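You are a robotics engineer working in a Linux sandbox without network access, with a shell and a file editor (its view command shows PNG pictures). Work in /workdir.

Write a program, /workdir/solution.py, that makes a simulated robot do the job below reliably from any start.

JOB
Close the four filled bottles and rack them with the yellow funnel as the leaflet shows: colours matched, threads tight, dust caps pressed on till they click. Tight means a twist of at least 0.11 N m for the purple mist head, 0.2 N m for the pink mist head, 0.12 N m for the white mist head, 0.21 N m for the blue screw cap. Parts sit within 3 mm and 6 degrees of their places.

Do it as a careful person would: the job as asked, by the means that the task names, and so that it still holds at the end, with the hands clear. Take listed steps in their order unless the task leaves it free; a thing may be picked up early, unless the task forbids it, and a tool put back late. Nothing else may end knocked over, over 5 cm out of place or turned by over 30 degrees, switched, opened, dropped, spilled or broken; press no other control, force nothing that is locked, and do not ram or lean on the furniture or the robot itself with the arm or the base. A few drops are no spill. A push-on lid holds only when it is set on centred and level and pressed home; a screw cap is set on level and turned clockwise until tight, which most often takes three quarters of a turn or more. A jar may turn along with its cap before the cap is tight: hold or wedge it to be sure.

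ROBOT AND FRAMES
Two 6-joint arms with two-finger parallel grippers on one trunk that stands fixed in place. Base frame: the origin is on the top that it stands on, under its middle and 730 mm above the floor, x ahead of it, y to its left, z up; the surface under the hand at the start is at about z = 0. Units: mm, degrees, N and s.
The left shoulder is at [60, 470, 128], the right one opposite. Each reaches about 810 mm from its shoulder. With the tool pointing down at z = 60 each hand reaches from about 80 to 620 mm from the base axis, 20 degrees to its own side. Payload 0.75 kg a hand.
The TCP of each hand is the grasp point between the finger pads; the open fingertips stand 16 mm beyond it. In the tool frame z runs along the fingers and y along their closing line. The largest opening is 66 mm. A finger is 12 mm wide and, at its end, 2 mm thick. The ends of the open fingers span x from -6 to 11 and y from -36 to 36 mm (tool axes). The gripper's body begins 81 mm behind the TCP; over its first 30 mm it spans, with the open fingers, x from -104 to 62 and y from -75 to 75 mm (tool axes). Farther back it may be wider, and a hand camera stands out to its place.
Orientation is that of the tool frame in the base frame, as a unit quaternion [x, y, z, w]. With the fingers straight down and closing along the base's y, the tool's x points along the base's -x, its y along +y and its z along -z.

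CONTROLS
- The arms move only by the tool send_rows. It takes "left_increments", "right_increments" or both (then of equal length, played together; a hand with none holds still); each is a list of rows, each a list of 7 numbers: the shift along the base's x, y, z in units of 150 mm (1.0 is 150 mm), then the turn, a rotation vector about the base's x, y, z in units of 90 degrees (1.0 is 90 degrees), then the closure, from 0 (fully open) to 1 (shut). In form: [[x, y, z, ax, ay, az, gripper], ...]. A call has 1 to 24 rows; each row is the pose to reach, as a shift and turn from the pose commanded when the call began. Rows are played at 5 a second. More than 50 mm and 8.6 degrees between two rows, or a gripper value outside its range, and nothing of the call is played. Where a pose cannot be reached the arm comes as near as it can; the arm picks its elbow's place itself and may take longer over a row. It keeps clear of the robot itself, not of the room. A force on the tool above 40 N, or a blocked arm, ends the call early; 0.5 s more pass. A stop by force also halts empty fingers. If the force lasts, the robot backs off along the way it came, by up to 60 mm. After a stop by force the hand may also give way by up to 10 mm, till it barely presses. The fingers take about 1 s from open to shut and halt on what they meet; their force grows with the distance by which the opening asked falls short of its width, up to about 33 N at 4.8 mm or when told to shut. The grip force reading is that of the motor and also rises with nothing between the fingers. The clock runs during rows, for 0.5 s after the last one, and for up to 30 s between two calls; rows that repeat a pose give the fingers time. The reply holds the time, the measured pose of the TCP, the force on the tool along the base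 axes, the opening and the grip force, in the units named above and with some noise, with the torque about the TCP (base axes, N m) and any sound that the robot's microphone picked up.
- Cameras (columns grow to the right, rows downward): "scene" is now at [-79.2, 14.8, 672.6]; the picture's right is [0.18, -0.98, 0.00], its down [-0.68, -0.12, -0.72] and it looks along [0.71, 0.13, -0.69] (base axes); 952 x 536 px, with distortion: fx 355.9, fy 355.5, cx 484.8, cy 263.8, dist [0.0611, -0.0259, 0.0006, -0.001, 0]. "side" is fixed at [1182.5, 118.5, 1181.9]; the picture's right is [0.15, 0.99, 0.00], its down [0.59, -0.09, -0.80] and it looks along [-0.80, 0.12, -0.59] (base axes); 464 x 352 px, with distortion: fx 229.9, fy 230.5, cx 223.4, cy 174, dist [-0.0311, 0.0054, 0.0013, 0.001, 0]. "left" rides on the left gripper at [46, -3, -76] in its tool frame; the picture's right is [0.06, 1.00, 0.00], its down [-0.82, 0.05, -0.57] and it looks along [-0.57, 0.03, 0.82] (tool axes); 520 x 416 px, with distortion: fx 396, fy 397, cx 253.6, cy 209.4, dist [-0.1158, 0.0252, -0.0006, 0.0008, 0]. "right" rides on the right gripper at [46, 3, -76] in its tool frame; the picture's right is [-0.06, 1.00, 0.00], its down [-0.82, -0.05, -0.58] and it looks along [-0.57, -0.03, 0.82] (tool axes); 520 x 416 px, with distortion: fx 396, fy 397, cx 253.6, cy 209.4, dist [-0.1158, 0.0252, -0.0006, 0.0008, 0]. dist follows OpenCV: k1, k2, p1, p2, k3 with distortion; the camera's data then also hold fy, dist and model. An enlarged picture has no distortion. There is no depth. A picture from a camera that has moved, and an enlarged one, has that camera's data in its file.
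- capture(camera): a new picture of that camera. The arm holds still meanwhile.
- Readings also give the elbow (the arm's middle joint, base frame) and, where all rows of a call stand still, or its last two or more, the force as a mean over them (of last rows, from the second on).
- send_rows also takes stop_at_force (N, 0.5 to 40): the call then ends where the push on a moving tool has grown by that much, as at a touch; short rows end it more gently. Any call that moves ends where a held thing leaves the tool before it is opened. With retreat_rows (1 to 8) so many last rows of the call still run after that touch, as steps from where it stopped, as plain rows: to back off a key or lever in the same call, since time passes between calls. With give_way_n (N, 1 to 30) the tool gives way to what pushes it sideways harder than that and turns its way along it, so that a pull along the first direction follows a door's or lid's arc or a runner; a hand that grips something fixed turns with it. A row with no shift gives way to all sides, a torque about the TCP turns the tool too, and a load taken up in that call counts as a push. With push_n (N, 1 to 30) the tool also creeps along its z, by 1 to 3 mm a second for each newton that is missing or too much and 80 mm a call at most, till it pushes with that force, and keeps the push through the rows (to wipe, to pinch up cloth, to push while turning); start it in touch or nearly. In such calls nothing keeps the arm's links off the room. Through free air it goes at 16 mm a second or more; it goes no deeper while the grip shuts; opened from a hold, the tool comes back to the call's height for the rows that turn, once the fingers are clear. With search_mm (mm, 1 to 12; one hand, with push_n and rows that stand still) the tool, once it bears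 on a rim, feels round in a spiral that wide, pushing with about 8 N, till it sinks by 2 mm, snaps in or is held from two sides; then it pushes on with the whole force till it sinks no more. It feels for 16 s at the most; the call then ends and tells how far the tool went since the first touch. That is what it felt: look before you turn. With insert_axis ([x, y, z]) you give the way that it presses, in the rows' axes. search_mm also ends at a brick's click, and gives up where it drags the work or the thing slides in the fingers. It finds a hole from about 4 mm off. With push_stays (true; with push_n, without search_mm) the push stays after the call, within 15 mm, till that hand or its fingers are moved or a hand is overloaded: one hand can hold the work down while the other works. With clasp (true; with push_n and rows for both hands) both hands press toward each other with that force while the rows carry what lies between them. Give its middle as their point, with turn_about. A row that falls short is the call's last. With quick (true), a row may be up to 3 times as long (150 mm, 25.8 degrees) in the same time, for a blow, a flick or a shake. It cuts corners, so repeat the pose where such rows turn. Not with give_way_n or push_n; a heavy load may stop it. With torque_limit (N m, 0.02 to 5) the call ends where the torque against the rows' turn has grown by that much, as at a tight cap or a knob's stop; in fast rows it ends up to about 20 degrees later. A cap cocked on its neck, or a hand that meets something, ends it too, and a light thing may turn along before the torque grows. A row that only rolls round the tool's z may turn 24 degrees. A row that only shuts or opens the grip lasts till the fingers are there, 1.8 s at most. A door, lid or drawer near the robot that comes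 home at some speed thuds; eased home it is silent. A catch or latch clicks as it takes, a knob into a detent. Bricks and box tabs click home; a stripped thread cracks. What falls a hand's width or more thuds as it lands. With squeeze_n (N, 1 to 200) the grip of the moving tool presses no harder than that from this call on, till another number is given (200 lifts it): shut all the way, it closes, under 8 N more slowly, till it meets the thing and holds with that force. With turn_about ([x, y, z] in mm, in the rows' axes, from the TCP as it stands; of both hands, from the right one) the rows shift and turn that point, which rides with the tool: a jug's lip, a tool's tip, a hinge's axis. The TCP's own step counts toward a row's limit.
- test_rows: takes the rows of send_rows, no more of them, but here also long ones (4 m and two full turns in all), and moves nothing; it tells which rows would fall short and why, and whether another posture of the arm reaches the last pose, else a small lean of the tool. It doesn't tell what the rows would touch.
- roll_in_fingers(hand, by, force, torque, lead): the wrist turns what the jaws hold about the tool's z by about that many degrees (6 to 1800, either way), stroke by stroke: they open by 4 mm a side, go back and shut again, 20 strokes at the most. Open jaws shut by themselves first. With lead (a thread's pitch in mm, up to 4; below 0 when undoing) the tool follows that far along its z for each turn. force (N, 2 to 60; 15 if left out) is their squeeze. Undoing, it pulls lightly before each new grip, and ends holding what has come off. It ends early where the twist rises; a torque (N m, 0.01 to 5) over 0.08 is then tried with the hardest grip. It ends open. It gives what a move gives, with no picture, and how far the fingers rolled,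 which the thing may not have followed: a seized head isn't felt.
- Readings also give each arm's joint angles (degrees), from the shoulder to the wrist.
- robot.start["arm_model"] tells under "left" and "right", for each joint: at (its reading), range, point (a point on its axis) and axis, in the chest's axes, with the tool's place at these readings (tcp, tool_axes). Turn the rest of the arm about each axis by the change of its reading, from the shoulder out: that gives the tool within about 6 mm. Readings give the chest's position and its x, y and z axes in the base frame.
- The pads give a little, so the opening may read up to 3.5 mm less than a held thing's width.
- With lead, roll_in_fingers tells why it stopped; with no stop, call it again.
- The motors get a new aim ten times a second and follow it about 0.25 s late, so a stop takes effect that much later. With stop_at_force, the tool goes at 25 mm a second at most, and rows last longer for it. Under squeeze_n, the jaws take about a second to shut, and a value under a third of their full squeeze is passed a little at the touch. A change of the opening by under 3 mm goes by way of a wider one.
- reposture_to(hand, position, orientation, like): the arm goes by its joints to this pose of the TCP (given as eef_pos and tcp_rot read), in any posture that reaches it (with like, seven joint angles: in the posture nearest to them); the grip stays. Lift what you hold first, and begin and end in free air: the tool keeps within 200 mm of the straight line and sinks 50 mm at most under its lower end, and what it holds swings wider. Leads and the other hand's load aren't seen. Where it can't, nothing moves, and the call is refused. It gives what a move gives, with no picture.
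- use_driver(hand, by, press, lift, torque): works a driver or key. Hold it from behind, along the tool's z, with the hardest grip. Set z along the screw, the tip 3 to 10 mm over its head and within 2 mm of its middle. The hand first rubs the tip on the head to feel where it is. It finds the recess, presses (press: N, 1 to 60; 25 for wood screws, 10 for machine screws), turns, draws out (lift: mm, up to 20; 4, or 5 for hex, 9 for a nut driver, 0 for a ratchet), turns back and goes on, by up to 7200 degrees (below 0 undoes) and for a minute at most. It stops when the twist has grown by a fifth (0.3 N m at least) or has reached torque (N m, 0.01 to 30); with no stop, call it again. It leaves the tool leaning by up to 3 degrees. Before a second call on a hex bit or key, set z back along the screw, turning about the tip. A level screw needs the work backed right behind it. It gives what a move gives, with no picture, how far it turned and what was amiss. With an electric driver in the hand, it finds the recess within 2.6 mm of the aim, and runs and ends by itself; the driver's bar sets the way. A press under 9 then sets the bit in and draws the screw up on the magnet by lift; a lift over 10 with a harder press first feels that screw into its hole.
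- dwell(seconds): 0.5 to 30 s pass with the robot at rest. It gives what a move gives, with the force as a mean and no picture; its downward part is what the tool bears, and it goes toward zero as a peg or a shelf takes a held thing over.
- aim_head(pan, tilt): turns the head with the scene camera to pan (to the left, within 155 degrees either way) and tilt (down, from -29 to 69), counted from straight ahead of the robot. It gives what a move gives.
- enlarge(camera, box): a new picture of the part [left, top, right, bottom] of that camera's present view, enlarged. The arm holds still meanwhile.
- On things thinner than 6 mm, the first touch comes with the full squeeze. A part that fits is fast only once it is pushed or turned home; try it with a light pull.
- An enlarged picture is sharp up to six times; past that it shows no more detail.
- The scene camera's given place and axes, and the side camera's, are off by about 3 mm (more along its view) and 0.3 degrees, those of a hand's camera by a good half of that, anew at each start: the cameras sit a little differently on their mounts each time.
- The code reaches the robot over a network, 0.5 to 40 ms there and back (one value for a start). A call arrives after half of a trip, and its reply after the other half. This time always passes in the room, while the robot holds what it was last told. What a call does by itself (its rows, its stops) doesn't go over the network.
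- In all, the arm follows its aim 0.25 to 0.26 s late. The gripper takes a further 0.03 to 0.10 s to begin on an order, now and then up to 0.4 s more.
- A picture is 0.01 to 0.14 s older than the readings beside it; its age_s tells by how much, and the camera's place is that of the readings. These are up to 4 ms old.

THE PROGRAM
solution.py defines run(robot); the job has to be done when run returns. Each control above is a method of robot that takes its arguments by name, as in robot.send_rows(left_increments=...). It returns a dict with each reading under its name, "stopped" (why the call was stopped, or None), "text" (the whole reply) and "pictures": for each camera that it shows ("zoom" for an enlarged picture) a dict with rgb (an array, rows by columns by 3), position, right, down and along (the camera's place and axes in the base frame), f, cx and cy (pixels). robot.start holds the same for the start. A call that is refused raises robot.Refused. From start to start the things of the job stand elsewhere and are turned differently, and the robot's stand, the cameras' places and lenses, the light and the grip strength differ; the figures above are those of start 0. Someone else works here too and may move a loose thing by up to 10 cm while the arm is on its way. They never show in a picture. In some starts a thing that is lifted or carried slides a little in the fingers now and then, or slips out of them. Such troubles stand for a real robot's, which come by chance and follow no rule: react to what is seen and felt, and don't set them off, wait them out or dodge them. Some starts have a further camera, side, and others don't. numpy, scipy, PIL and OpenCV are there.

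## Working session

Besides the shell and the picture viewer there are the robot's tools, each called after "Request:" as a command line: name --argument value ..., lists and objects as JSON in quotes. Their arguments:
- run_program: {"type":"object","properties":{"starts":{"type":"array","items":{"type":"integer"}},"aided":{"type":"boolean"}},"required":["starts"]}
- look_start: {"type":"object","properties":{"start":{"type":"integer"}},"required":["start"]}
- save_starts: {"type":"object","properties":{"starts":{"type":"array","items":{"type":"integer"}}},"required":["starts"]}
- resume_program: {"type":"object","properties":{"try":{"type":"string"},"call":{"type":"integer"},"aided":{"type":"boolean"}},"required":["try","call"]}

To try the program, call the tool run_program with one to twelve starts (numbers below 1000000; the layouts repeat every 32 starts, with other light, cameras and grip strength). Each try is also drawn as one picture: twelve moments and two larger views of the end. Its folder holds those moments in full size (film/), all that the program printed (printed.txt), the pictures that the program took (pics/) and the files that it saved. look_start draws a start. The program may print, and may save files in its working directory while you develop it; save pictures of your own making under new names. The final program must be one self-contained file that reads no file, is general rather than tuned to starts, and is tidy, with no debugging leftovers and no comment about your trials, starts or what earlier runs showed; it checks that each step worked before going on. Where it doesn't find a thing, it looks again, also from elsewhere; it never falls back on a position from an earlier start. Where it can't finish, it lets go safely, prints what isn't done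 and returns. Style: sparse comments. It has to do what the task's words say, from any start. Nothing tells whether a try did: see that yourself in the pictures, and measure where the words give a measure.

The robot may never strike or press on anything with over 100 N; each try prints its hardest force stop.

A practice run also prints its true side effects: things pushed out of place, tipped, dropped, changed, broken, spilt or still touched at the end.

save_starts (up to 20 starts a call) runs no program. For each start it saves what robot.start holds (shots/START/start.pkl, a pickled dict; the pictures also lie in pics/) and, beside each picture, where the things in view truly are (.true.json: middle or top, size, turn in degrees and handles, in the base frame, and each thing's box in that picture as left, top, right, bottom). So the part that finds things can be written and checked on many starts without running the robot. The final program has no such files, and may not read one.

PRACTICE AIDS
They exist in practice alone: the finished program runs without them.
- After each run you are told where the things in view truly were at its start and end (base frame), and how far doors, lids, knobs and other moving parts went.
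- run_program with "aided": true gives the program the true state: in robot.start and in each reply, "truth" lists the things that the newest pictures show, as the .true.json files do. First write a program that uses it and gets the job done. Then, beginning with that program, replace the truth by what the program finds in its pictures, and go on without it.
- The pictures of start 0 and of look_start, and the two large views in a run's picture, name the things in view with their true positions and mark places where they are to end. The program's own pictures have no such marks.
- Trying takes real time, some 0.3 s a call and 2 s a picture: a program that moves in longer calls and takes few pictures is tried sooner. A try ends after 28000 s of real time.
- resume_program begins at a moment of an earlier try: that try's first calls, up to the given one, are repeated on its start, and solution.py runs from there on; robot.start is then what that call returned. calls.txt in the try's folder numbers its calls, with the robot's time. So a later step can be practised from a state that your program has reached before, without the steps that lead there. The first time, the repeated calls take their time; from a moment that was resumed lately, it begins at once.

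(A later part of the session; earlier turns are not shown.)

```bash
cd /workdir && cat src/25_parts.py src/30_bot.py
```

```text
# ---------------------------------------------------------------- the parts and the room they take

def frame(axis):
    return swing(UP, axis)


class Shape:
    """A solid of revolution: its outline (radius, height), and cylinders (radius, from, to) that enclose it."""

    def __init__(self, profile, stack):
        self.profile = vec(*profile)
        self.stack = stack
        self.radius, self.height = self.profile.max(0)
        around = about(2, np.arange(12) * np.pi / 6)[:, :, 0]
        self.skin = np.concatenate([around * r + UP * z for r, z0, z1 in stack
                                    for z in np.linspace(z0, z1, int((z1 - z0) / 18) + 2)])


def bottle(radius, shoulder, neck, collar, height):
    rise = collar - shoulder
    profile = [(radius - 2, 0), (radius, 2), (radius, shoulder), (radius * 0.75 + neck * 0.25, shoulder + rise * 0.6),
               (neck + 1.3, collar), (neck, collar + 2), (neck, height)]
    return Shape(profile, [(radius, 0, collar - 3), (neck + 1, collar - 3, height)])


SLIM = bottle(16, 70, 8.5, 78.5, 92)
STOUT = bottle(19, 71, 8.5, 80.5, 94)
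REFILL = bottle(27, 108, 10.8, 126, 140)
FUNNEL = Shape([(4.7, 0), (5.5, 24), (26, 54), (26, 60)], [(5.5, 0, 26), (15, 26, 40), (26, 40, 60)])
HEAD = Shape([(1.4, 0), (1.4, 72), (10.5, 72), (10.5, 85), (8.2, 86), (8.2, 92), (5.6, 92.5), (5.6, 105)],
             [(1.5, 0, 72), (10.5, 72, 86), (8.3, 86, 105)])
DUST_CAP = Shape([(9.5, 0), (9.2, 22)], [(9.5, 0, 22)])
SCREW_CAP = Shape([(13, 0), (13, 15)], [(13, 0, 15)])


class Part:
    """A loose thing; p is the middle of its foot, and its axis points to its top."""

    def __init__(self, name, shape, p=None, axis=UP):
        self.name, self.shape, self.p, self.axis = name, shape, p, axis

    def at(self, height):
        return self.p + self.axis * height

    def distance(self, X):
        X = X - self.p
        along = X @ self.axis
        out = np.sqrt(np.maximum(np.sum(X * X, -1) - along ** 2, 0))
        gaps = [(out - r, np.maximum(z0 - along, along - z1)) for r, z0, z1 in self.shape.stack]
        return np.min([np.hypot(np.maximum(a, 0), np.maximum(b, 0)) + np.minimum(np.maximum(a, b), 0)
                       for a, b in gaps], 0)

    def hides(self, X, eye, margin=0.0):
        middle, size = self.at(self.shape.height / 2), np.hypot(self.shape.height / 2, self.shape.radius) + margin
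        way = unit(eye - X)
        nearest = np.sum((middle - X) * way, -1)
        hidden = norm(X + way * nearest[..., None] - middle) < size
        steps = (nearest[hidden][:, None] + np.arange(-size, size, 7)).clip(0)
        hidden[hidden] = (self.distance(X[hidden][:, None] + way[hidden][:, None] * steps[..., None]) < margin).any(1)
        return hidden

    def bounds(self):
        ends = np.array([self.p, self.at(self.shape.height)])
        return ends.min(0) - self.shape.radius, ends.max(0) + self.shape.radius


def post(x, y, radius, height):
    return Part("post", Shape([(radius, 0), (radius, height)], [(radius, 0, height)]), vec(x, y, 0))


# Cross-sections of a finger along the tool's z: from x, to x, thickness.
FINGER = vec((16, -6, 6, 2.5), (0, -11, 10, 7), (-20, -18, 14, 14), (-45, -27, 20, 24), (-62, -27, 20, 27),
             (-80, -18, 18, 30))
# Balls that cover the gripper's body and cameras: x, y, z, radius.
PALM = vec(*[(x, y, -89, 13) for x in (-13, 10) for y in np.linspace(-63, 63, 9)], (-83, 0, -114, 30),
           (-48, 0, -125, 22), (48, 0, -82, 16), (0, 0, -125, 36), (0, 0, -160, 36), (0, 0, -200, 38))
TIP_POINTS = 36


def finger_points(gap):
    out = []
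    for z in 16, 8, -1, -10, -20, -32, -45, -62, -78:
        x0, x1, thick = (np.interp(-z, -FINGER[:, 0], FINGER[:, k]) for k in (1, 2, 3))
        out += [(x, side * (gap / 2 + y), z) for x in (x0, (x0 + x1) / 2, x1) for y in (0, thick) for side in (-1, 1)]
    return vec(*out)


def arm_balls(arm, q, gap):
    """Centres and radii of balls that cover an arm, fingers first."""
    own = np.vstack([finger_points(gap), PALM[:, :3]])
    p, R = arm.true(q)
    wrist = p - R[..., 2] * arm.hand
    elbow = arm.chain(q + arm.errors[:6])[2]
    k = np.linspace(0.14, 1, 7)[:, None]
    links = [wrist[..., None, :] + (elbow - wrist)[..., None, :] * k,
             elbow[..., None, :] + (arm.shoulder - elbow)[..., None, :] * k[:4]]
    radii = np.r_[np.zeros(len(own) - len(PALM)), PALM[:, 3], 34, 32, 32, 32, 36, 42, 46, [42] * 4]
    return np.concatenate([p[..., None, :] + own @ flip(R)] + links, -2), radii


def arm_room(X):
    """How clear the balls of an arm are of its own forearm and of the table's ends."""
    camera = (norm(X[..., -17, None, :] - X[..., -11:-7, :]).min(-1) - 52) * 3
    return np.minimum(camera, 640 - np.abs(X[..., 1]).max(-1))


class Balls:
    def __init__(self, centres, radii):
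        self.centres, self.radii = centres, radii
        self.tree = cKDTree(centres)

    def bounds(self):
        return self.centres.min(0) - 45, self.centres.max(0) + 45

    def distance(self, X):
        gaps, nearest = self.tree.query(X, 6, distance_upper_bound=140)
        return (gaps - np.r_[self.radii, 0][nearest]).min(-1)


def clearance(X, radii, obstacles, most=30.0, table=True):
    """Least distance, up to 'most', from each set of balls to the obstacles and the table."""
    flat = X.reshape(-1, 3)
    radii = np.broadcast_to(radii, X.shape[:-1]).reshape(-1)
    gap = np.minimum(flat[:, 2] - radii, most) if table else np.full(len(flat), most)
    x, y, z = np.ascontiguousarray(flat.T)
    reach = radii + most
    for obstacle in obstacles:
        lo, hi = obstacle.bounds()
        near = np.flatnonzero((z - reach < hi[2]) & (y - reach < hi[1]) & (y + reach > lo[1]))
        near = near[(x[near] - reach[near] < hi[0]) & (x[near] + reach[near] > lo[0])]
        if len(near):
            gap[near] = np.minimum(gap[near], obstacle.distance(flat[near]) - radii[near])
    return gap.reshape(X.shape[:-1]).min(-1)


# ---------------------------------------------------------------- moving

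LEVERS = vec(450, 450, 330, 200, 200, 70)


def line(p0, R0, p1, R1, step=8.0):
    w = turn_of(R1 @ R0.T)
    k = np.linspace(0, 1, int(max(norm(p1 - p0) / step, norm(w) / rad(step / 3))) + 2)[1:, None]
    return p0 + (p1 - p0) * k, turn(w * k) @ R0


def joint_line(a, b, step=15.0):
    return a + (b - a) * np.linspace(0, 1, int(norm((b - a) * LEVERS) / step) + 2)[1:, None]


class Mover:
    """The robot's controls in terms of true poses, and paths that keep clear of what is known."""

    def __init__(self, robot):
        self.robot = robot
        self.reply = robot.start
        self.left, self.right = self.arms = [Arm(name, robot.start) for name in ("left", "right")]
        self.rack, self.board, self.leaflet = make_rack(), make_board(), make_leaflet()
        self.fixtures = [self.rack, self.board]
        self.furniture = [post(0, 0, 55, 700)] + [post(*arm.shoulder[:2], r, h) for arm in self.arms
                                                  for r, h in ((110, 45), (62, 150))]
        self.parts = {}
        self.casts = {}
        self.random = np.random.default_rng(0)

    def call(self, control, **arguments):
        reply = getattr(self.robot, control)(**arguments)
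        self.reply = {**self.reply, **reply}
        for arm in self.arms:
            arm.read(self.reply)
        return reply

    def other(self, arm):
        return self.left if arm is self.right else self.right

    def send(self, arm, commands, **options):
        """Plays joint commands as rows; gives the reason for a stop, if any."""
        for part in np.array_split(np.array(commands), -(-len(commands) // 24)):
            p0, R0 = arm.chain(arm.command)[:2]
            p, R = arm.chain(part)[:2]
            w = turn_of(R @ R0.T)
            for k in range(1, len(w)):
                other_way = w[k] - 2 * np.pi * unit(w[k])
                if norm(other_way - w[k - 1]) < norm(w[k] - w[k - 1]):
                    w[k] = other_way
            rows = np.c_[(p - p0) / 150, w / (np.pi / 2), np.full(len(p), arm.closure)]
            stopped = self.call("send_rows", **{arm.name + "_increments": rows.tolist()}, **options)["stopped"]
            arm.command = part[-1]
            if stopped:
                arm.sense_command()
                return stopped
        return None

    def follow(self, arm, path, speed=200.0, rest=True, free=True, **options):
        """Moves along joint readings, leading each joint by its friction; at rest the lead is taken back."""
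        path = np.vstack([arm.q, path])
        stick, droop = arm.give(path)
        lead, run = [np.clip((arm.command + droop[0] - arm.q) / stick[0], -0.99, 0.99)], np.zeros(6)
        for change in np.diff(path, axis=0):
            run = np.where(run * change < 0, change, run + change)
            lead.append(np.where(np.abs(run) * LEVERS > 0.3, np.sign(run), lead[-1]))
        commands = path + lead * stick - droop
        commands[0] = arm.command
        p, R = arm.chain(commands)[:2]
        cost = np.maximum(norm(np.diff(p, axis=0)) / min(speed / 5, 45),
                          norm(turn_of(R[1:] @ flip(R[:-1]))) / rad(min(2 + speed / 25, 8)))
        along = np.r_[0, np.cumsum(cost + 1e-6)]
        count = int(np.ceil(along[-1]))
        marks = np.linspace(0, 1, count + 1)[1:] if count < 3 else np.arange(0.5, count + 1).clip(0, count) / count
        rows = list(np.array([np.interp(marks * along[-1], along, c) for c in commands.T]).T)
        if rest:
            rows += [rows[-1], rows[-1] - lead[-1] * stick[-1]]
        stopped = self.send(arm, rows, **options)
        if free and not stopped and (not rest or abs(arm.force[2]) < 5):
            moved = np.abs(lead[-1]) == 1
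            short = (path[-1] - arm.q) * lead[-1]
            if rest and np.abs(path - path[0]).max() < rad(8):
                turned = moved & (lead[-1] * arm.heading < 0)
                arm.stickiness = np.clip(arm.stickiness + turned * (0.15 * short / stick[-1]).clip(-0.1, 0.1), 0.6, 1.6)
            arm.command = arm.command - moved * short * lead[-1]
            arm.heading = np.where(moved, lead[-1], arm.heading)
        return stopped

    def straight(self, arm, p, R, speed=120.0, **options):
        path, room = arm.joints_for(*line(*arm.pose(), p, R))
        if room[-1] < 0 or np.abs(np.diff(np.vstack([arm.q, path]), axis=0)).max() > rad(25):
            raise Trouble("the %s hand cannot move straight there" % arm.name)
        return self.follow(arm, path, speed, **options)

    def settle(self, arm, p, R, within=0.8, tries=4, beyond=np.zeros(3)):
        """Corrects the pose with the fewest joints, till the tool's point 'beyond' is within the tolerance."""
        for _ in range(tries):
            now_p, now_R = arm.pose()
            miss = np.r_[p - now_p + (R - now_R) @ beyond, turn_of(R @ now_R.T) * 50]
            if norm(miss[:3]) < within and norm(miss[3:]) < 1:
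                break
            near_p, near_R = arm.true(arm.q + np.diag(1 / LEVERS))
            J = np.c_[near_p - now_p + (near_R - now_R) @ beyond, turn_of(near_R @ now_R.T) * 50].T
            used = vec(*itertools.product((0, 1), repeat=6))[1:]
            steps = apply(np.linalg.pinv(J * used[:, None], 1e-3), miss)
            cost = norm(steps @ J.T - miss) ** 2 + used @ vec(0.15, 0.3, 0.2, 0.1, 0.1, 0.02) + 0.01 * norm(steps) ** 2
            self.follow(arm, [arm.q + steps[cost.argmin()] / LEVERS])

    def bear(self, arm, push, q=None, rows=2):
        """Has the tool push with this force (none: relax) where it is, or at the readings q."""
        arm.sense_command()
        q = arm.q if q is None else q
        aim = q - arm.give(q)[1] + arm.strain(q, push)
        ramp = arm.command + (aim - arm.command) * np.linspace(0, 1, rows + 1)[1:, None]
        return self.send(arm, list(ramp) + [aim])

    def roll(self, arm, to, step=22.0, sink=0.0, **options):
        """Turns the last joint to an angle (degrees) while the tool sinks along its axis."""
        p, R = arm.chain(arm.q)[:2]
        change = arm.solve(p + R[:, 2] * sink, R)[0] - arm.q
        change[5] = rad(to) - arm.command[5]
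        k = np.linspace(0, 1, int(abs(change[5]) / rad(step)) + 2)[1:, None]
        return self.send(arm, arm.command + change * k, **options)

    def fingers(self, arm, gap, **options):
        arm.closure = float(np.clip(1 - gap / 66, 0, 1))
        self.send(arm, [arm.command], **options)

    def obstacles(self, arm, skip=()):
        other = self.other(arm)
        loose = [part for part in self.parts.values() if part.p is not None and part is not arm.held]
        known = self.fixtures + [self.leaflet] + self.furniture + loose
        return [k for k in known if k not in skip] + [Balls(*arm_balls(other, other.q, other.gap))]

    def hand_room(self, arm, q, gap, obstacles):
        X, radii = arm_balls(arm, q, gap)
        return np.minimum(clearance(X, radii, obstacles), arm_room(X))

    def load_room(self, arm, q, obstacles):
        p, R = arm.true(q)
        skin = arm.held.shape.skin @ frame(arm.grip[1]).T + arm.grip[0]
        return clearance(p[..., None, :] + skin @ flip(R), 0, obstacles)

    def route(self, arm, goal):
        """A clear way through joint space, on which a held bottle stays upright."""
        obstacles = self.obstacles(arm)
        gap = max(arm.gap, 66 * (1 - arm.closure))
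        ends = np.array([arm.q, goal])
        end_p, end_R = arm.true(ends)

        def room(q):
            free = self.hand_room(arm, q, gap, obstacles)
            if arm.held is None:
                return free
            tilt, allowed = (angle_between(apply(R, arm.grip[1]), UP) for R in (arm.true(q)[1], end_R))
            spills = (arm.held.shape.height > 50) & (tilt > max(15, allowed.max() + 2))
            return np.where(spills, -9, np.minimum(free, self.load_room(arm, q, obstacles)))

        end_room = room(ends)
        for want, count in (22, 300), (14, 700), (7, 1500):
            nodes = self.waypoints(arm, ends, count)
            nodes = np.vstack([ends, nodes[room(nodes) > want][:count // 4]])
            cost = norm((nodes[:, None] - nodes) * LEVERS) + 80
            clear = np.eye(len(nodes), dtype=bool)
            for _ in range(count // 2):
                length, after = dijkstra(cost, indices=1, return_predecessors=True)
                if length[0] > 1e5:
                    break
                way = [0]
                while way[-1] != 1:
                    way.append(after[way[-1]])
                for a, b in zip(way, way[1:]):
                    if not clear[a, b]:
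                        q = joint_line(nodes[a], nodes[b], want + 4)
                        needed = end_room - 1 + 0.15 * norm(arm.true(q)[0][:, None] - end_p)
                        clear[a, b] = (room(q) >= np.minimum(needed.min(1), want)).all()
                        if not clear[a, b]:
                            cost[a, b] = cost[b, a] = 1e6
                            break
                else:
                    return nodes[way]
        raise Trouble("no clear way for the %s hand" % arm.name)

    def waypoints(self, arm, ends, count):
        k = self.random.uniform(-0.2, 1.2, (count, 1)).clip(0, 1)
        p, R = arm.true(ends[0] + (ends[1] - ends[0]) * k)
        spread = self.random.uniform(0.1, 1, (count, 1))
        p = p + self.random.normal((0, 0, 70), (90, 90, 60), (count, 3)) * spread
        if arm.held is not None and arm.held.shape.height > 50:
            R = swing(apply(R, arm.grip[1]), UP) @ R
        R = turn(self.random.normal(0, (0.15, 0.15, 0.5), (count, 3)) * spread) @ R
        q, room = arm.joints_for(p, R)
        return q[room > 0]

    def travel(self, arm, goal, rest=True):
        way = self.route(arm, goal)
        for k in range(1, len(way)):
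            stopped = self.follow(arm, joint_line(arm.q, way[k]), 220, rest and k == len(way) - 1)
            if stopped:
                raise Trouble("the %s hand was stopped on its way: %s" % (arm.name, stopped))

    def park(self, arm):
        side = np.sign(arm.shoulder[1])
        p = arm.shoulder + vec(220, side * 30, 190)
        if norm(arm.pose()[0] - p) > 40:
            self.travel(arm, arm.joints_for(p, DOWN)[0], rest=False)
```

```bash
cd /workdir && cat src/40_look.py src/50_hands.py dev/aid.py dev/rec.py dev/xb.py dev/x7.py
```

```text
# ---------------------------------------------------------------- looking

BALL = unit(list(itertools.product((-1, -0.5, 0.5, 1), repeat=3)))


def block_fingers(view, arm):
    p, R = arm.pose()
    corners = vec((8, -1.5, 18), (-8, -1.5, 18), (8, 5, 18), (14, -1.5, -25), (-16, -1.5, -25), (14, 22, -25),
                  (16, -1.5, -55), (-25, -1.5, -55), (16, 30, -55)) + (0, arm.gap / 2, 0)
    along = np.linspace(0, 1, 6)[:, None, None, None]
    for side in -1, 1:
        view.block(p + ((corners[:, None] * along + corners * (1 - along)) * (1, side, 1)) @ R.T)


def block_arm(view, arm):
    centres, radii = arm_balls(arm, arm.q, arm.gap)
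    fingers = centres[radii == 0]
    groups = [fingers[side::2, None] + BALL * 3 for side in (0, 1)]
    groups += [centres[k] + BALL * (radii[k] * 1.15 + 5) for k in np.flatnonzero(radii)]
    for points in groups:
        if ((points - view.p) @ view.R[:, 2]).min() > 20:
            view.block(points)


class Looker(Mover):
    def hidden(self, X, eye, skip=()):
        """Which points lie behind something known."""
        hidden = np.zeros(X.shape[:-1], bool)
        for fixture in self.fixtures + [self.leaflet]:
            hidden |= fixture.hides(X, eye, -1.5)
        for part in self.parts.values():
            if part.p is not None and part not in skip:
                hidden |= part.hides(X, eye, 1.5)
        return hidden

    def balance(self, view, camera):
        """Gives the view its tones: brightness, redness and blueness, measured against the mat."""
        X = vec(*[self.board.point(x, y, 8) for x in range(-65, 66, 10) for y in range(-210, 211, 15)])
        u = view.pixel(X)
        u = u[view.sees(u) & ~self.hidden(X, view.p)]
        tones = np.log(view.soft + 6) @ np.array([[1 / 3, 1, 0], [1 / 3, -1, -1], [1 / 3, 0, 1]], "f4")
        if len(u) > 150 or camera not in self.casts:
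            self.casts[camera] = np.median(sample(tones, u), 0)
        view.tones = tones - self.casts[camera]

    def look(self, arm, box=None):
        """A picture by a hand's camera, placed by the landmarks that it shows."""
        if box is None:
            picture = self.call("capture", camera=arm.name)["pictures"][arm.name]
        else:
            picture = self.call("enlarge", camera=arm.name, box=box)["pictures"]["zoom"]
        arm.note_mount(picture)
        view = View(picture)
        view.p, view.R = view.expected = arm.camera(arm.q)
        block_fingers(view, arm)
        block_arm(view, self.other(arm))
        edges = np.concatenate([f.edges for f in self.fixtures])
        edges = edges[~self.hidden(edges[:, 0], view.p)]
        doubt = arm.camera_doubt() * 2 + np.diag([0.5 ** 2] * 3 + [rad(0.15) ** 2] * 3)
        unsure = np.sqrt(np.diag(doubt)[3:].max()) * view.f[0]
        fits = []
        for R in likely_turns(view, edges) if unsure > 8 and box is None else [view.R]:
            view.p, view.R = view.expected[0], R
            fits.append(locate_camera(view, edges, doubt, (12, 9, 6, 4, 3, 2)[0 if unsure > 3 else 2:]) + (view.p, view.R))
        information, fitting, share, p, R = max(fits, key=lambda fit: fit[1] * (fit[2] + 0.3))
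        view.fit = fitting, share
        if fitting > 30 and share > 0.25:
            arm.learn(p, R, information)
        view.p, view.R = arm.camera(arm.q)
        self.balance(view, arm.name)
        return view

    def vantage(self, arm, target, distance, way=UP):
        """Brings a hand's camera to where it sees the target from about this direction."""
        ways = unit(unit(way) + self.random.normal(0, 0.25, (16, 1, 3)) * np.linspace(0, 1.5, 16)[:, None, None])
        R = frame(ways) @ about(2, rad(np.arange(0, 360, 15))) @ DOWN @ frame(unit(arm.mount_R @ (0, -0.2, 1))).T
        eyes = target + ways * distance
        q, room = arm.joints_for(eyes - R @ arm.mount_p, R)
        cost = norm((q - arm.q) * LEVERS) + 20 * angle_between(ways, way) + 4 * angle_between(R[..., 2], -UP)
        hidden = vec(*[any(f.hides(target + UP * 9, eye) for f in self.fixtures) for eye in eyes[:, 0]])
        usable = room > rad(3)
        q, cost = q[usable], (cost + 2000 * hidden[:, None])[usable]
        clear = self.hand_room(arm, q, 66, self.obstacles(arm)) > 25
        if not clear.any():
            raise Trouble("the %s hand cannot look there" % arm.name)
        self.travel(arm, q[clear][cost[clear].argmin()])

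    def overview(self, centre, width):
        """An enlarged scene picture of about this width (mm) round a point."""
        base = self.scene
        half = np.clip(base.scale(centre) * width / 2, 79, base.size[0] / 2 - 1)
        half = vec(half, half * base.size[1] / base.size[0])
        middle = np.clip(base.pixel(centre), half, base.size - half)
        box = [int(v) for v in np.r_[middle - half, middle + half]]
        view = View(self.call("enlarge", camera="scene", box=box)["pictures"]["zoom"])
        view.p, view.R = base.p, base.R
        for arm in self.arms:
            block_arm(view, arm)
        self.balance(view, "scene")
        return view

    def find_fixtures(self):
        self.call("aim_head", pan=-15, tilt=55)
        self.call("dwell", seconds=0.5)
        scene = self.scene = View(self.call("capture", camera="scene")["pictures"]["scene"])
        for fixture, near, far in (self.rack, 100, 600), (self.board, 100, 600), (self.leaflet, 300, 700):
            fits = []
            for pose in search_fixture(scene, fixture, range(near, far, 8), range(-450, 450, 8)):
                fixture.place(pose)
                fits.append((fit_fixtures(scene, [fixture], (6, 4, 3, 2), 0.01)[0], fixture.pose))
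            share, pose = max(fits, key=lambda fit: fit[0])
            fixture.place(pose)
            if share < 0.3:
                raise Trouble("the rack, the stand or the leaflet is not in view")
        view = self.overview((self.rack.p + self.board.p) / 2 + (20, 0, 20), 800)
        shares = fit_fixtures(view, self.fixtures, (10, 6, 3, 2, 2), 1)
        scene.p, scene.R = view.p, view.R
        fit_fixtures(scene, [self.leaflet], (4, 3, 2), 0.01)
        return view, shares


# ---------------------------------------------------------------- picking and placing

Hold = collections.namedtuple("Hold", "low width depth cost")
Plan = collections.namedtuple("Plan", "cost arm hold tilt pick_yaw place_yaw")
# The fingertips reach down to 'low' on the part and 'depth' past its axis.
HOLDS = {SLIM: [Hold(52, 32, 12, 0), Hold(80, 18, 7, 6)], STOUT: [Hold(53, 38, 12, 0), Hold(82, 18, 7, 6)],
         REFILL: [Hold(90, 54, 12, 0), Hold(127.5, 22, 7, 6)], FUNNEL: [Hold(48, 52, 8, 0)],
         HEAD: [Hold(74.5, 21, 7, 0)], DUST_CAP: [Hold(6, 19, 7, 0)], SCREW_CAP: [Hold(3.5, 26, 6, 0)]}
YAWS = rad(np.arange(-180, 180, 10))


def grasp_pose(p, axis, hold, tilt, yaw):
    R = frame(axis) @ about(2, yaw) @ about(1, tilt) @ DOWN
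    height = hold.low + hold.depth * np.cos(tilt) + 6 * np.abs(np.sin(tilt))
    return p + axis * np.asarray(height)[..., None] - R[..., 2] * (16 - hold.depth), R


def opening(hold):
    return min(66, hold.width + 15)


class Handler(Looker):
    def pose_costs(self, arm, part, p, axis, hold, tilts, rise, back):
        """For each tilt and yaw, the cost of having the open hand round a part there, and of leaving."""
        tilt, yaw = np.meshgrid(tilts, YAWS, indexing="ij")
        at, R = grasp_pose(p, axis, hold, tilt.ravel(), yaw.ravel())
        places = np.array([at, at - R[..., 2] * back / 2, at - R[..., 2] * back, at + UP * rise / 2, at + UP * rise])
        q, room = arm.joints_for(places, np.broadcast_to(R, places.shape + (3,)))
        room = np.where(np.abs(q - q[0]).max(-1) < rad(60), room, -1).min(0)
        cost = np.full(len(at), np.inf)
        ok = np.flatnonzero(room > rad(2))
        if len(ok):
            X, radii = arm_balls(arm, q[0, ok], opening(hold))
            ok = ok[(clearance(X, radii, [Part("", part.shape, p, axis)], table=False) > 1)
                    & (X[..., 2].min(-1) > 1)]
        if len(ok):
            obstacles = self.obstacles(arm, [part])
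            X, radii = arm_balls(arm, q[:, ok], opening(hold))
            free = np.min([clearance(X[..., :TIP_POINTS, :], 0, obstacles, table=False) + 3, arm_room(X),
                           clearance(X[..., TIP_POINTS:, :], radii[TIP_POINTS:], obstacles)], (0, 1))
            cost[ok] = np.where(free > 3.5, 120 / np.maximum(free, 1) + 60 / np.degrees(room[ok]), np.inf)
        return cost.reshape(tilt.shape), q[0].reshape(tilt.shape + (6,))

    def rise_for(self, part):
        """How far a part has to be lifted to be free of a hole that it hangs in."""
        over_bar = np.abs(self.board.own(part.p)[0] - 40) < 10 and part.p[2] > 15
        return 104 - part.p[2] if over_bar else 25

    def plan(self, part, goal, rise, steepest=70, arms=None):
        """The best way for one hand to take a part and stand it upright at the goal, or None."""
        tilts = rad(np.arange(-steepest, steepest + 1, 10))
        plans = []
        for arm, hold in itertools.product(arms or self.arms, HOLDS[part.shape]):
            pick, pick_q = self.pose_costs(arm, part, part.p, part.axis, hold, tilts, self.rise_for(part), 45)
            if np.isfinite(pick).any():
                place, place_q = self.pose_costs(arm, part, goal, UP, hold, tilts, rise, 30)
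                cost = (pick[:, :, None] + place[:, None] + norm(pick_q[:, :, None] - place_q[:, None]) * 1.5
                        + (np.abs(tilts) * 8 + (tilts > 0.2) * 3)[:, None, None] + hold.cost)
                t, a, b = np.unravel_index(cost.argmin(), cost.shape)
                plans.append(Plan(cost[t, a, b], arm, hold, tilts[t], YAWS[a], YAWS[b]))
        return min((plan for plan in plans if np.isfinite(plan.cost)), key=lambda plan: plan.cost, default=None)

    def place_pose(self, arm, goal, R):
        """The tool pose, nearest to the orientation R, that stands the held part upright at the goal."""
        R = swing(R @ arm.grip[1], UP) @ R
        return goal - R @ arm.grip[0], R


import pickle,time,base64
np.set_printoptions(suppress=True,linewidth=200,precision=2)
SHAPE_OF={'refill bottle':REFILL,'purple-banded bottle':SLIM,'pink-banded bottle':SLIM,'white-banded bottle':STOUT,'yellow funnel':FUNNEL,'blue screw cap':SCREW_CAP,
 'purple mist head':HEAD,'pink mist head':HEAD,'white mist head':HEAD,'purple dust cap':DUST_CAP,'pink dust cap':DUST_CAP,'white dust cap':DUST_CAP}
HOLE={'refill':125,'purple':50,'pink':-12,'white':-78,'yellow':-140}
def fake_world(B,T,yb,off):
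    for n,sh in SHAPE_OF.items():
        if n in T:
            t=T[n]; c=vec(*t['centre'])+off; ax=UP
            if t['tilt']>5 and 'bottle' in n: ax=about(1,-rad(t['tilt']))@UP
            if t['tilt']>60: ax=about(2,rad(t['yaw']))@vec(1,0,0)
            p=c-ax*sh.height/2
            if t['tilt']<=5: p[2]=t['foot_top_z'][0]
            B.parts[n]=Part(n,sh,p,ax)
    B.leaflet.place(vec(542,yb+20,0))
    B.furniture+=[post(444,yb-349,34,165),post(339,yb-333,18,115),post(282,yb-342,18,115),post(212,yb-315,20,115),post(220,350,20,115),post(330,345,40,115),post(449,185,80,15)]
import pickle, time
def strip(r): return {k:(v if k!='pictures' else {c:{a:b for a,b in p.items() if a!='rgb'} for c,p in v.items()}) for k,v in r.items()}
class Rec:
    """dev only: logs every call so that a run can be replayed offline"""
    def __init__(s,robot): s.robot=robot; s.start=robot.start; s.log=[]; s.Refused=robot.Refused; s.truth={}; s.note(robot.start)
    def fill(s):
        s.start=dict(s.start); s.start['pictures']=dict(s.start.get('pictures') or {})
        if 'left_eef_pos' not in s.start or 'left' not in s.start['pictures']: s.start={**s.start,**s.dwell(seconds=0.5),'pictures':s.start['pictures']}
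        for c in 'left','right':
            if c not in s.start['pictures']: s.start['pictures'][c]=s.capture(camera=c)['pictures'][c]
        return s
    def note(s,r):
        for t in r.get('truth',[]): s.truth[t['name']]=t
    def __getattr__(s,name):
        def f(**kw):
            r=getattr(s.robot,name)(**kw); s.log.append((name,kw,strip(r))); s.note(r); return r
        return f
    def save(s,extra=None): pickle.dump((strip(s.start),s.log,extra),open('log.pkl','wb'))
np.set_printoptions(suppress=True,linewidth=200,precision=2)
def keep(v,name): pickle.dump(dict(rgb=v.rgb,p=v.p,R=v.R,f=v.f,c=v.c,dist=v.dist,tool=getattr(v,'tool',None),gap=getattr(v,'gap',None)),open(name+'.pkl','wb'))
class X(Handler):
    def say(s,*a): print('%.0f #%d'%(s.reply['t'],len(s.robot.log)),*a,file=s.f,flush=True)
    def st(s,arm,tag,p=None,R=None):
        P,RR=arm.pose(); r=s.reply
        s.say(tag,'at',P if p is None else 'miss %s'%(P-p),'' if R is None else np.degrees(turn_of(RR@R.T)),'F',r[arm.name+'_wrist_force'],'T',r[arm.name+'_torque'],'gap',arm.gap,r[arm.name+'_gripper_force'],r['stopped'] or '',s.extra())
    def extra(s):
        known=('t:','left','right','chest','head pan')
        return ' / '.join(l for l in s.reply['text'].split('\n') if not l.startswith(known))
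    def tr(s,part):
        t={x['name']:x for x in s.reply.get('truth',[])}.get(part.name)
        return None if t is None else (vec(*t['centre'])+s.off,t['tilt'],t['yaw'])
    def snap(s,arm,tag,part):
        v=s.look(arm); v.gap=arm.gap; keep(v,'%03d_%s'%(len(s.robot.log),tag)); s.say(' look',tag,v.fit,'truth',s.tr(part),'mine',s.mid(arm,part)); return v
    def mid(s,arm,part):
        if arm.held is part:
            p,R=arm.pose(); return p+R@(arm.grip[0]+arm.grip[1]*part.shape.height/2)
        return part.at(part.shape.height/2)
    def zoom(s,c,tag,w=200):
        v=s.overview(c,w); keep(v,'%03d_%s'%(len(s.robot.log),tag)); return v
    def pick(s,part,pl,force=20):
        arm=pl.arm; p,R=grasp_pose(part.p,part.axis,pl.hold,pl.tilt,pl.pick_yaw)
        s.say('PICK',part.name,arm.name,pl.hold,np.degrees([pl.tilt,pl.pick_yaw,pl.place_yaw]))
        s.park(s.other(arm)); arm.closure=1-opening(pl.hold)/66
        s.travel(arm,arm.joints_for(p-R[:,2]*45,R)[0]); s.st(arm,'pre',p-R[:,2]*45,R)
        s.snap(arm,'pre',part)
        s.straight(arm,p-R[:,2]*25,R); s.st(arm,'25',p-R[:,2]*25,R)
        s.settle(arm,p-R[:,2]*25,R,1.5); s.st(arm,'25s',p-R[:,2]*25,R)
        s.straight(arm,p-R[:,2]*3,R,60); s.st(arm,'3',p-R[:,2]*3,R)
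        s.settle(arm,p,R); s.st(arm,'0s',p,R)
        s.fingers(arm,0,squeeze_n=force); s.st(arm,'shut',p,R)
        P,RR=arm.pose(); foot=RR.T@(part.p-P); ax=RR.T@part.axis; s.say(' grip',foot,ax); foot[1]=0; ax[1]=0
        arm.held=part; arm.grip=foot,unit(ax)
        s.straight(arm,P+UP*s.rise_for(part),RR,80); s.st(arm,'lifted',P+UP*s.rise_for(part),RR)
        s.snap(arm,'held',part)
    def hover(s,part,pl,goal,rise):
        arm=pl.arm; p,R=s.place_pose(arm,goal,grasp_pose(goal,UP,pl.hold,pl.tilt,pl.place_yaw)[1])
        s.travel(arm,arm.joints_for(p+UP*(rise+12),R)[0]); s.st(arm,'over',p+UP*(rise+12),R)
        s.snap(arm,'over',part); p,R=s.place_pose(arm,goal,R)
        s.straight(arm,p+UP*rise,R); s.st(arm,'hover',p+UP*rise,R)
        s.settle(arm,p+UP*rise,R,0.7,beyond=arm.grip[0]); s.st(arm,'hover s',p+UP*rise,R)
        s.zoom(goal+UP*50,'hov'); s.say('truth',s.tr(part),'mine',s.mid(arm,part))
        return p,R
    def release(s,part,pl,goal):
        arm=pl.arm; s.fingers(arm,opening(pl.hold)); s.st(arm,'open'); arm.held=None; part.p=goal; part.axis=UP
        P,RR=arm.pose(); s.straight(arm,P-RR[:,2]*(45 if part.shape.height>80 else 30),RR); s.snap(arm,'done',part)
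    def begin(s):
        L,A=s.left,s.right; s.f=open('out.txt','w')
        s.straight(L,vec(330,400,300),DOWN,200,rest=False); s.straight(A,vec(280,-500,330),DOWN,200,rest=False)
        v,sh=s.find_fixtures(); yb=round((s.rack.p[1]+90)/50)*50-90; s.off=(s.rack.p+s.board.p)/2-(287.5,yb,0); s.say(sh,s.rack.pose,s.board.pose,s.off)
        fake_world(s,s.robot.truth,yb,s.off)
        for P,yaw,tilt in [((230,-280,300),60,5),((330,-200,280),100,10),((260,-100,260),20,10)]:
            s.travel(A,A.joints_for(vec(*P),about(2,rad(yaw))@about(1,rad(-tilt))@DOWN)[0]); v=s.look(A); s.say(v.fit)
        fake_world(s,s.robot.truth,yb,s.off)
    def dump(s):
        r,f=s.robot,s.f; s.robot=s.f=None; rep=s.reply; s.reply=None; sc=s.scene; rgb=sc.rgb,sc.grey,sc.blocked; sc.rgb=sc.grey=sc.blocked=None
        pickle.dump(s.__dict__,open('state%03d.pkl'%len(r.log),'wb')); s.robot,s.f,s.reply=r,f,rep; sc.rgb,sc.grey,sc.blocked=rgb
class Abort(Exception): pass
def lower(s,arm,p,R,heights,tag='low'):
    for h in heights:
        s.straight(arm,p+UP*h,R,50); s.st(arm,'%s %.0f'%(tag,h),p+UP*h,R)
        if arm.force[2]>6: break
    return (arm.pose()[0]-p)[2]
def screw(s,arm,part,bottle,hold,need):
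    def tt():
        s.look(arm); a,b=s.tr(part),s.tr(bottle)
        if a and b: s.say('   truth',a[0],a[1],b[0],b[1],'yaw',b[2],'rel',(a[2]-b[2])%360,'w%.0f'%(time.time()-T0))
    def level(): R=arm.pose()[1]; return swing(R[:,2],-UP)@R
    P=arm.pose()[0]; P[:2]=bottle.p[:2]; tt(); lean=3; side=s.rack.R[:,1]*(-1 if bottle.shape is REFILL else 1); pivot=bottle.at(8); tight=False
    for stroke in range(4):
        s.bear(arm,np.zeros(3)); s.st(arm,'relax',P,level()); P[2]=arm.pose()[0][2]
        s.fingers(arm,hold.width+13); s.roll(arm,-165); s.st(arm,'back',P,level())
        s.settle(arm,P,level(),1.2); s.st(arm,'back s',P,level())
        s.fingers(arm,0,squeeze_n=200 if need>.15 else 25); s.st(arm,'shut',P,level())
        if arm.gap<hold.width-4: raise Abort
        s.bear(arm,-UP*17); s.st(arm,'pushed',P,level())
        to=165 if stroke==0 else 45 if stroke==1 else -165
        if to>-165:
            st=s.roll(arm,to,22,(to+165)/120,torque_limit=need+.04); s.st(arm,'stroke',P,level()); tt()
            if st: break
        while arm.q[5]<rad(135):
            T=turn(np.cross(UP,side)*rad(lean)); P[2]=arm.pose()[0][2]
            s.bear(arm,-UP*15,arm.joints_for(pivot+T@(P-pivot),T@level())[0]); s.st(arm,'wedge %.1f'%lean,P,level())
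            st=s.roll(arm,np.degrees(arm.q[5])+30,6,.25,torque_limit=need+.04); s.st(arm,'tighten',P,level()); s.say('   Tz',arm.torque[2]); tt()
            if st: tight=True; break
            if abs(arm.torque[2])>.09: lean=min(lean+1.5,8)
        if tight: break
    P[2]=arm.pose()[0][2]; s.bear(arm,np.zeros(3),arm.joints_for(P,level())[0]); s.st(arm,'upright',P,level()); s.settle(arm,P,level(),1.2); s.st(arm,'upright',P,level()); tt()
def run(robot):
    global T0; T0=time.time()
    robot=Rec(robot).fill(); B=X(robot); A=B.right
    def upd(part):
        t=robot.truth[part.name]; part.p=vec(*t['centre'])+B.off-UP*part.shape.height/2; part.axis=UP
    def stage(part):
        spots=[B.board.point(x,y,8) for x in (-45,-20) for y in range(-180,100,40)]
        spots=[c for c in spots if clearance(c[None]+UP*20,0,B.obstacles(A,[part,B.board]),60,False)>45]
        for c in sorted(spots,key=lambda c:norm(c-vec(330,-120,0)))[:5]:
            pl=B.plan(part,c,20)
            if pl: break
        B.pick(part,pl,12); p,R=B.hover(part,pl,c,6); lower(B,pl.arm,p,R,(1,-2)); B.release(part,pl,c); upd(part)
    try:
        B.begin()
        for n,b,need in (('pink mist head','pink-banded bottle',.2),('purple mist head','purple-banded bottle',.11),('blue screw cap','refill bottle',.21)):
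            if n[0]=='b':
              for c in ('purple',):
                part=B.parts[c+' dust cap']; head=B.parts[c+' mist head']; upd(head); goal=head.at(85.5)
                B.parts.pop(head.name); pl=B.plan(part,goal,35,20,[A]); B.parts[head.name]=head
                B.pick(part,pl,25); p,R=B.hover(part,pl,goal,24)
                lower(B,A,p,R,(14,8,4,1,-2))
                for f in (8,14,20,26,32):
                    B.bear(A,-UP*f); B.st(A,'cap %d'%f,p,R); B.look(A); B.say('   truth',B.tr(part),B.tr(head))
                    if 'click' in B.extra(): break
                B.bear(A,np.zeros(3)); B.zoom(goal,'cap',100); B.release(part,pl,goal); B.zoom(goal,'cap',100)
            part=B.parts[n]; bottle=B.parts[b]; upd(bottle); head=part.shape is HEAD; goal=bottle.at(bottle.shape.height-(72 if head else 0)-7.5)
            def pln():
                B.parts.pop(b); pl=B.plan(part,goal,92 if head else 25,0,[A]); B.parts[b]=bottle; return pl
            pl=pln()
            if pl is None: stage(part); pl=pln()
            B.pick(part,pl,20); p,R=B.hover(part,pl,goal,84 if head else 12)
            if head: B.straight(A,p+UP*20,R,60); B.straight(A,p+UP*11,R,60); B.settle(A,p+UP*11,R)
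            h=lower(B,A,p,R,(5,1,-2,-5,-8)); B.say('seat',h); A.held=None; part.p=goal
            if h>3: raise Abort
            screw(B,A,part,bottle,pl.hold,need); B.release(part,pl,goal-UP*4.5); B.say('   truth',B.tr(part),B.tr(bottle)); B.zoom(bottle.at(80),'on',120)
    except Exception as e:
        import traceback; traceback.print_exc(file=B.f)
    B.f.close(); robot.save()
```

```bash
cd /workdir && cat dev/x9.py dev/rep.py dev/sv.py dev/lay.py dev/ld.py dev/lg.py dev/sh.sh dev/tile.py py build.sh
```

```text
def run(robot):
    robot=Rec(robot).fill(); B=X(robot); L,A=B.arms; B.f=open('out.txt','w'); V=[]; T0=time.time()
    def add(v,tag):
        V.append(dict(tag=tag,rgb=v.rgb,p=v.p,R=v.R,f=v.f,c=v.c,dist=v.dist,tool=getattr(v,'tool',None),arm=getattr(getattr(v,'arm',None),'name',None),fit=getattr(v,'fit',None),
            arms={a.name:dict(q=a.q,gap=a.gap,errors=a.errors,mount=(a.mount_p,a.mount_R)) for a in B.arms}))
        B.say(tag,getattr(v,'fit',''),'w%.0f'%(time.time()-T0))
    try:
        B.straight(L,vec(280,500,330),DOWN,200,rest=False); B.straight(A,vec(280,-500,330),DOWN,200,rest=False)
        v,sh=B.find_fixtures(); add(B.scene,'scene'); add(v,'over'); yb=round((B.rack.p[1]+90)/50)*50-90; B.off=B.rack.p-(210,yb,0); B.say(sh,B.rack.pose,B.board.pose,B.off)
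        for x in 240,450:
            for y in -170,150: add(B.overview(vec(x,yb+y,30),470),'tile')
        fake_world(B,robot.truth,yb,B.off); b=B.board.point
        for arm,t,d,way in [(A,b(-70,-60,0),380,(-.15,-.25,1)),(A,b(-70,-240,0),350,(.25,0,1)),(A,b(100,-150,0),350,(.05,0,1)),(A,b(100,70,0),350,(0,-.2,1)),(L,b(-60,160,0),380,(0,.3,1)),(L,b(20,280,0),350,(.2,.1,1))]:
            if arm is L: B.park(A)
            B.vantage(arm,t,d,vec(*way)); add(B.look(arm),'hand')
        B.park(L); fake_world(B,robot.truth,yb,B.off)
        odd=[n for n in B.parts if 'head' not in n and robot.truth[n]['tilt']>5]
        for n in (odd+['white dust cap'])[:2]:
            t=robot.truth.get(n)
            if t is None: continue
            arm=A if t['centre'][1]<100 else L; B.park(B.other(arm))
            try: B.vantage(arm,vec(*t['centre'])+B.off,210,vec(0,0,1)); add(B.look(arm),'close '+n); add(B.look(arm,[130,62,390,270]),'closez '+n)
            except Trouble as e: B.say(e)
    except Exception as e:
        import traceback; traceback.print_exc(file=B.f)
    B.f.close(); robot.save()
    pickle.dump(dict(views=V,truth=robot.truth,off=B.off,rack=B.rack.pose,board=B.board.pose,start=strip(robot.start)),open('survey.pkl','wb'))
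# replays the pictures of a survey run through the real code
from sv import *
import core,time
def picture(d,arm=None):
    R,p=d['R'],d['p']
    return dict(rgb=d['rgb'],position=p,right=R[:,0],down=R[:,1],along=R[:,2],f=d['f'][0],fy=d['f'][1],cx=d['c'][0]+.5,cy=d['c'][1]+.5,dist=d['dist'])
def replay(run,cls=None,upto=99):
    S=pickle.load(open(run+'/survey.pkl','rb')); st=S['start']; _,log,_=pickle.load(open(run+'/log.pkl','rb'))
    pics=[(n,kw,r) for n,kw,r in log if n in('capture','enlarge')]; D=S['views']; assert len(pics)==len(D)
    class Fake: start=st
    B=(cls or Looker)(Fake()); k=[0]
    def call(n,**kw):
        if n not in('capture','enlarge'): return {}
        d=D[k[0]]; name,pic=list(pics[k[0]][2]['pictures'].items())[0]; k[0]+=1
        return dict(pictures={name:{**pic,'rgb':d['rgb']}})
    def state(i):
        for a in B.arms: a.q=D[i]['arms'][a.name]['q']; a.gap=D[i]['arms'][a.name]['gap']; a.read_p,a.read_R=a.chain(a.q)[:2]
    B.call=call; state(0); t=time.time(); v,sh=B.find_fixtures(); B.t_fix=time.time()-t; V=[('scene',B.scene),('over',v)]
    for i in range(2,min(upto,len(D))):
        state(i); tag=D[i]['tag']
        V.append((tag,B.overview(vec(300,0,0),400) if tag=='tile' else B.look(B.left if D[i]['arm']=='left' else B.right,[0] if tag.startswith('closez') else None)))
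    S['off']=B.rack.p-(210,round((B.rack.p[1]+90)/50)*50-90,0)
    return B,V,S
if __name__=='__main__':
    for run in RUNS:
        t=time.time(); B,V,S=replay(run); T=S['truth'].get('refill leaflet')
        print(run[-2:],B.rack.pose[:2],B.board.pose[:2],B.leaflet.point(150,0,0),'%.1f'%np.degrees(B.leaflet.pose[2]),T and (T['centre'],T['yaw']),'%.1f %.1f'%(B.t_fix,time.time()-t))
        print('    ',*['%d/%.2f'%v.fit for t,v in V if hasattr(v,'fit')],np.degrees(B.right.errors[:6]).round(1),np.degrees(B.left.errors[:6]).round(1))
from ld import *
import glob
def survey(d):
    S=pickle.load(open(d+'/survey.pkl','rb')); S['views']=[(v['tag'],ldv(v),v) for v in S['views']]; return S
RUNS=sorted(glob.glob('runs/021_*'))
def bgr(v): return np.ascontiguousarray(v.rgb[...,::-1])
def tile(ims,cols,w,out='/tmp/a.jpg'):
    ims=[cv2.resize(i,(w,int(i.shape[0]*w/i.shape[1])),interpolation=cv2.INTER_AREA if w<i.shape[1] else cv2.INTER_CUBIC) for i in ims]
    while len(ims)%cols: ims.append(ims[-1]*0)
    rows=[]
    for k in range(0,len(ims),cols):
        H=max(i.shape[0] for i in ims[k:k+cols]); rows.append(np.hstack([cv2.copyMakeBorder(i,0,H-i.shape[0],0,0,0) for i in ims[k:k+cols]]))
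    cv2.imwrite(out,np.vstack(rows))
import json,glob,cv2,numpy as np,pickle
def things(s):
    T={}
    for f in glob.glob(f'shots/{s}/pics/*.true.json'):
        for t in json.load(open(f))['things']: T[t['name']]=t
    return T
COL={'yellow funnel':(0,200,255),'purple':(200,50,160),'pink':(170,170,255),'white':(255,255,255),'refill':(60,160,0),'blue':(255,80,0)}
JOB=['yellow funnel','refill bottle','purple-banded bottle','pink-banded bottle','white-banded bottle','blue screw cap','purple dust cap','pink dust cap','white dust cap']
if __name__=='__main__':
  ims=[]
  for s in range(32):
    T=things(s); im=np.full((235,400,3),50,'u1'); k=.46
    P=lambda x,y:(int((290-y)*k),int((620-x)*k))
    yb=T['white mist head']['centre'][1] if 'white mist head' in T else T['purple mist head']['centre'][1]+55 if 'purple mist head' in T else T['pink mist head']['centre'][1]+110
    cv2.rectangle(im,P(440,yb+220),P(290,yb-220),(90,90,90),-1); cv2.rectangle(im,P(423,yb+30),P(387,yb-210),(170,170,170),1); cv2.rectangle(im,P(250,yb+165),P(170,yb-165),(170,170,170),1)
    for sy in (470,-470): cv2.circle(im,P(60,sy),int(590*k),(0,110,110),1)
    miss=[]
    for n in JOB:
        if n not in T: miss.append(n[:3]+n.split()[-1][0]); continue
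        t=T[n]; c=[v for kx,v in COL.items() if n.startswith(kx)][0]
        r=min(t['size'][:2])/2
        cv2.circle(im,P(*t['centre'][:2]),int(r*k),c,-1 if 'cap' in n else 2,16)
        if t['tilt']>5: cv2.putText(im,str(int(t['tilt'])),P(t['centre'][0],t['centre'][1]-15),0,.4,(0,0,255),1)
    for n,t in T.items():
        if n not in JOB and 'size' in t and 'mist' not in n and t['size'][0]<100: cv2.circle(im,P(*t['centre'][:2]),int(t['size'][0]/2*k),(120,120,120),1)
    cv2.putText(im,f'{s} '+' '.join(miss),(2,12),0,.42,(0,255,255),1); im[-1]=0; im[:,-1]=0; ims.append(im)
  for g in range(2): cv2.imwrite(f'/tmp/lay{g}.png',np.vstack([np.hstack(ims[g*16+i:g*16+i+4]) for i in range(0,16,4)]))
import sys,pickle; sys.path.insert(0,'/workdir/dev')
from core import *
np.set_printoptions(suppress=True,linewidth=200,precision=2)
def ldv(f):
    d=pickle.load(open(f,'rb')) if isinstance(f,str) else f
    v=View(dict(rgb=d['rgb'],position=d['p'],right=d['R'][:,0],down=d['R'][:,1],along=d['R'][:,2],f=d['f'][0],fy=d['f'][1],cx=d['c'][0]+.5,cy=d['c'][1]+.5,dist=d['dist']))
    v.tool=d.get('tool'); v.gap=d.get('gap'); return v
def poly(im,v,X,col=(0,0,255),closed=False,s=1):
    cv2.polylines(im,[(((v.pixel(np.array(X,float))+.5)*s-.5)*16).clip(-1e6,1e6).astype('i4')],closed,col,1,16,4)
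def box(im,v,p,R,b,col=(0,0,255),s=1):
    c=np.array([[x,y,z] for x in b[0:2] for y in b[2:4] for z in b[4:6]],float)@R.T+p
    for i in range(8):
        for k in (1,2,4):
            if not i&k: poly(im,v,[c[i],c[i|k]],col,s=s)
import sys,pickle,numpy as np
np.set_printoptions(suppress=True,linewidth=220,precision=1)
st,log,ex=pickle.load(open(sys.argv[1]+'/log.pkl','rb')); a,b=int(sys.argv[2]),int(sys.argv[3]); h=sys.argv[4] if len(sys.argv)>4 else 'right'
for i in range(a,b+1):
    n,kw,r=log[i-1]
    if n in('capture','enlarge'): print(i,n); continue
    rows=np.array(kw.get(h+'_increments',[[0]*7]))
    known=('t:','left','right','chest','head pan')
    print(i,'%.1f'%r['t'],len(rows),(rows[-1]*([150]*3+[90]*3+[1])).round(1).tolist(),{k:v for k,v in kw.items() if 'incr' not in k} or '','p',r[h+'_eef_pos'],'q',np.delete(r[h+'_joint angles'],2)[3:],'F',r[h+'_wrist_force'],'Tz',r[h+'_torque'][2],'gap',r[h+'_finger_gap'],' / '.join(l for l in r['text'].split('\n') if not l.startswith(known))[:100])
#!/bin/bash
sed -E 's/np\.int64//g; s/array//g; s/ +/ /g; s/\[ /[/g; s/ \]/]/g; s/([0-9]\.[0-9])[0-9]([] ])/\1\2/g; s/at miss //; s/\.0?([] ,])/\1/g; s/T \[[^,]*,[^,]*, /Tz[/' $@ | cut -c1-330
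import sys,cv2,numpy as np
out=sys.argv[1]; cols=int(sys.argv[2]); w=int(sys.argv[3]); fs=sys.argv[4:]
ims=[]
for f in fs:
    im=cv2.imread(f); h=int(w*0.8) if im.shape[1]<900 or True else 0
    s=w/im.shape[1]; im=cv2.resize(im,None,fx=s,fy=s,interpolation=cv2.INTER_AREA if s<1 else cv2.INTER_CUBIC)
    cv2.putText(im,f.split('/')[-1][:-4],(4,14),0,.5,(0,255,255),1); ims.append(im)
H=max(i.shape[0] for i in ims)
ims=[cv2.copyMakeBorder(i,0,H-i.shape[0],0,w-i.shape[1],0) for i in ims]
while len(ims)%cols: ims.append(np.zeros_like(ims[0]))
cv2.imwrite(out,np.vstack([np.hstack(ims[i:i+cols]) for i in range(0,len(ims),cols)]))
#!/bin/bash
cd /workdir; PYTHONPATH=/workdir/dev:$PYTHONPATH OMP_NUM_THREADS=1 OPENBLAS_NUM_THREADS=1 exec timeout ${T:-280} python3 "$@"
#!/bin/bash
cd /workdir; cat src/[0-8]*.py ${@:-src/99_run.py} > solution.py; cat src/[0-8]*.py > dev/core.py; python3 -m py_compile solution.py
```

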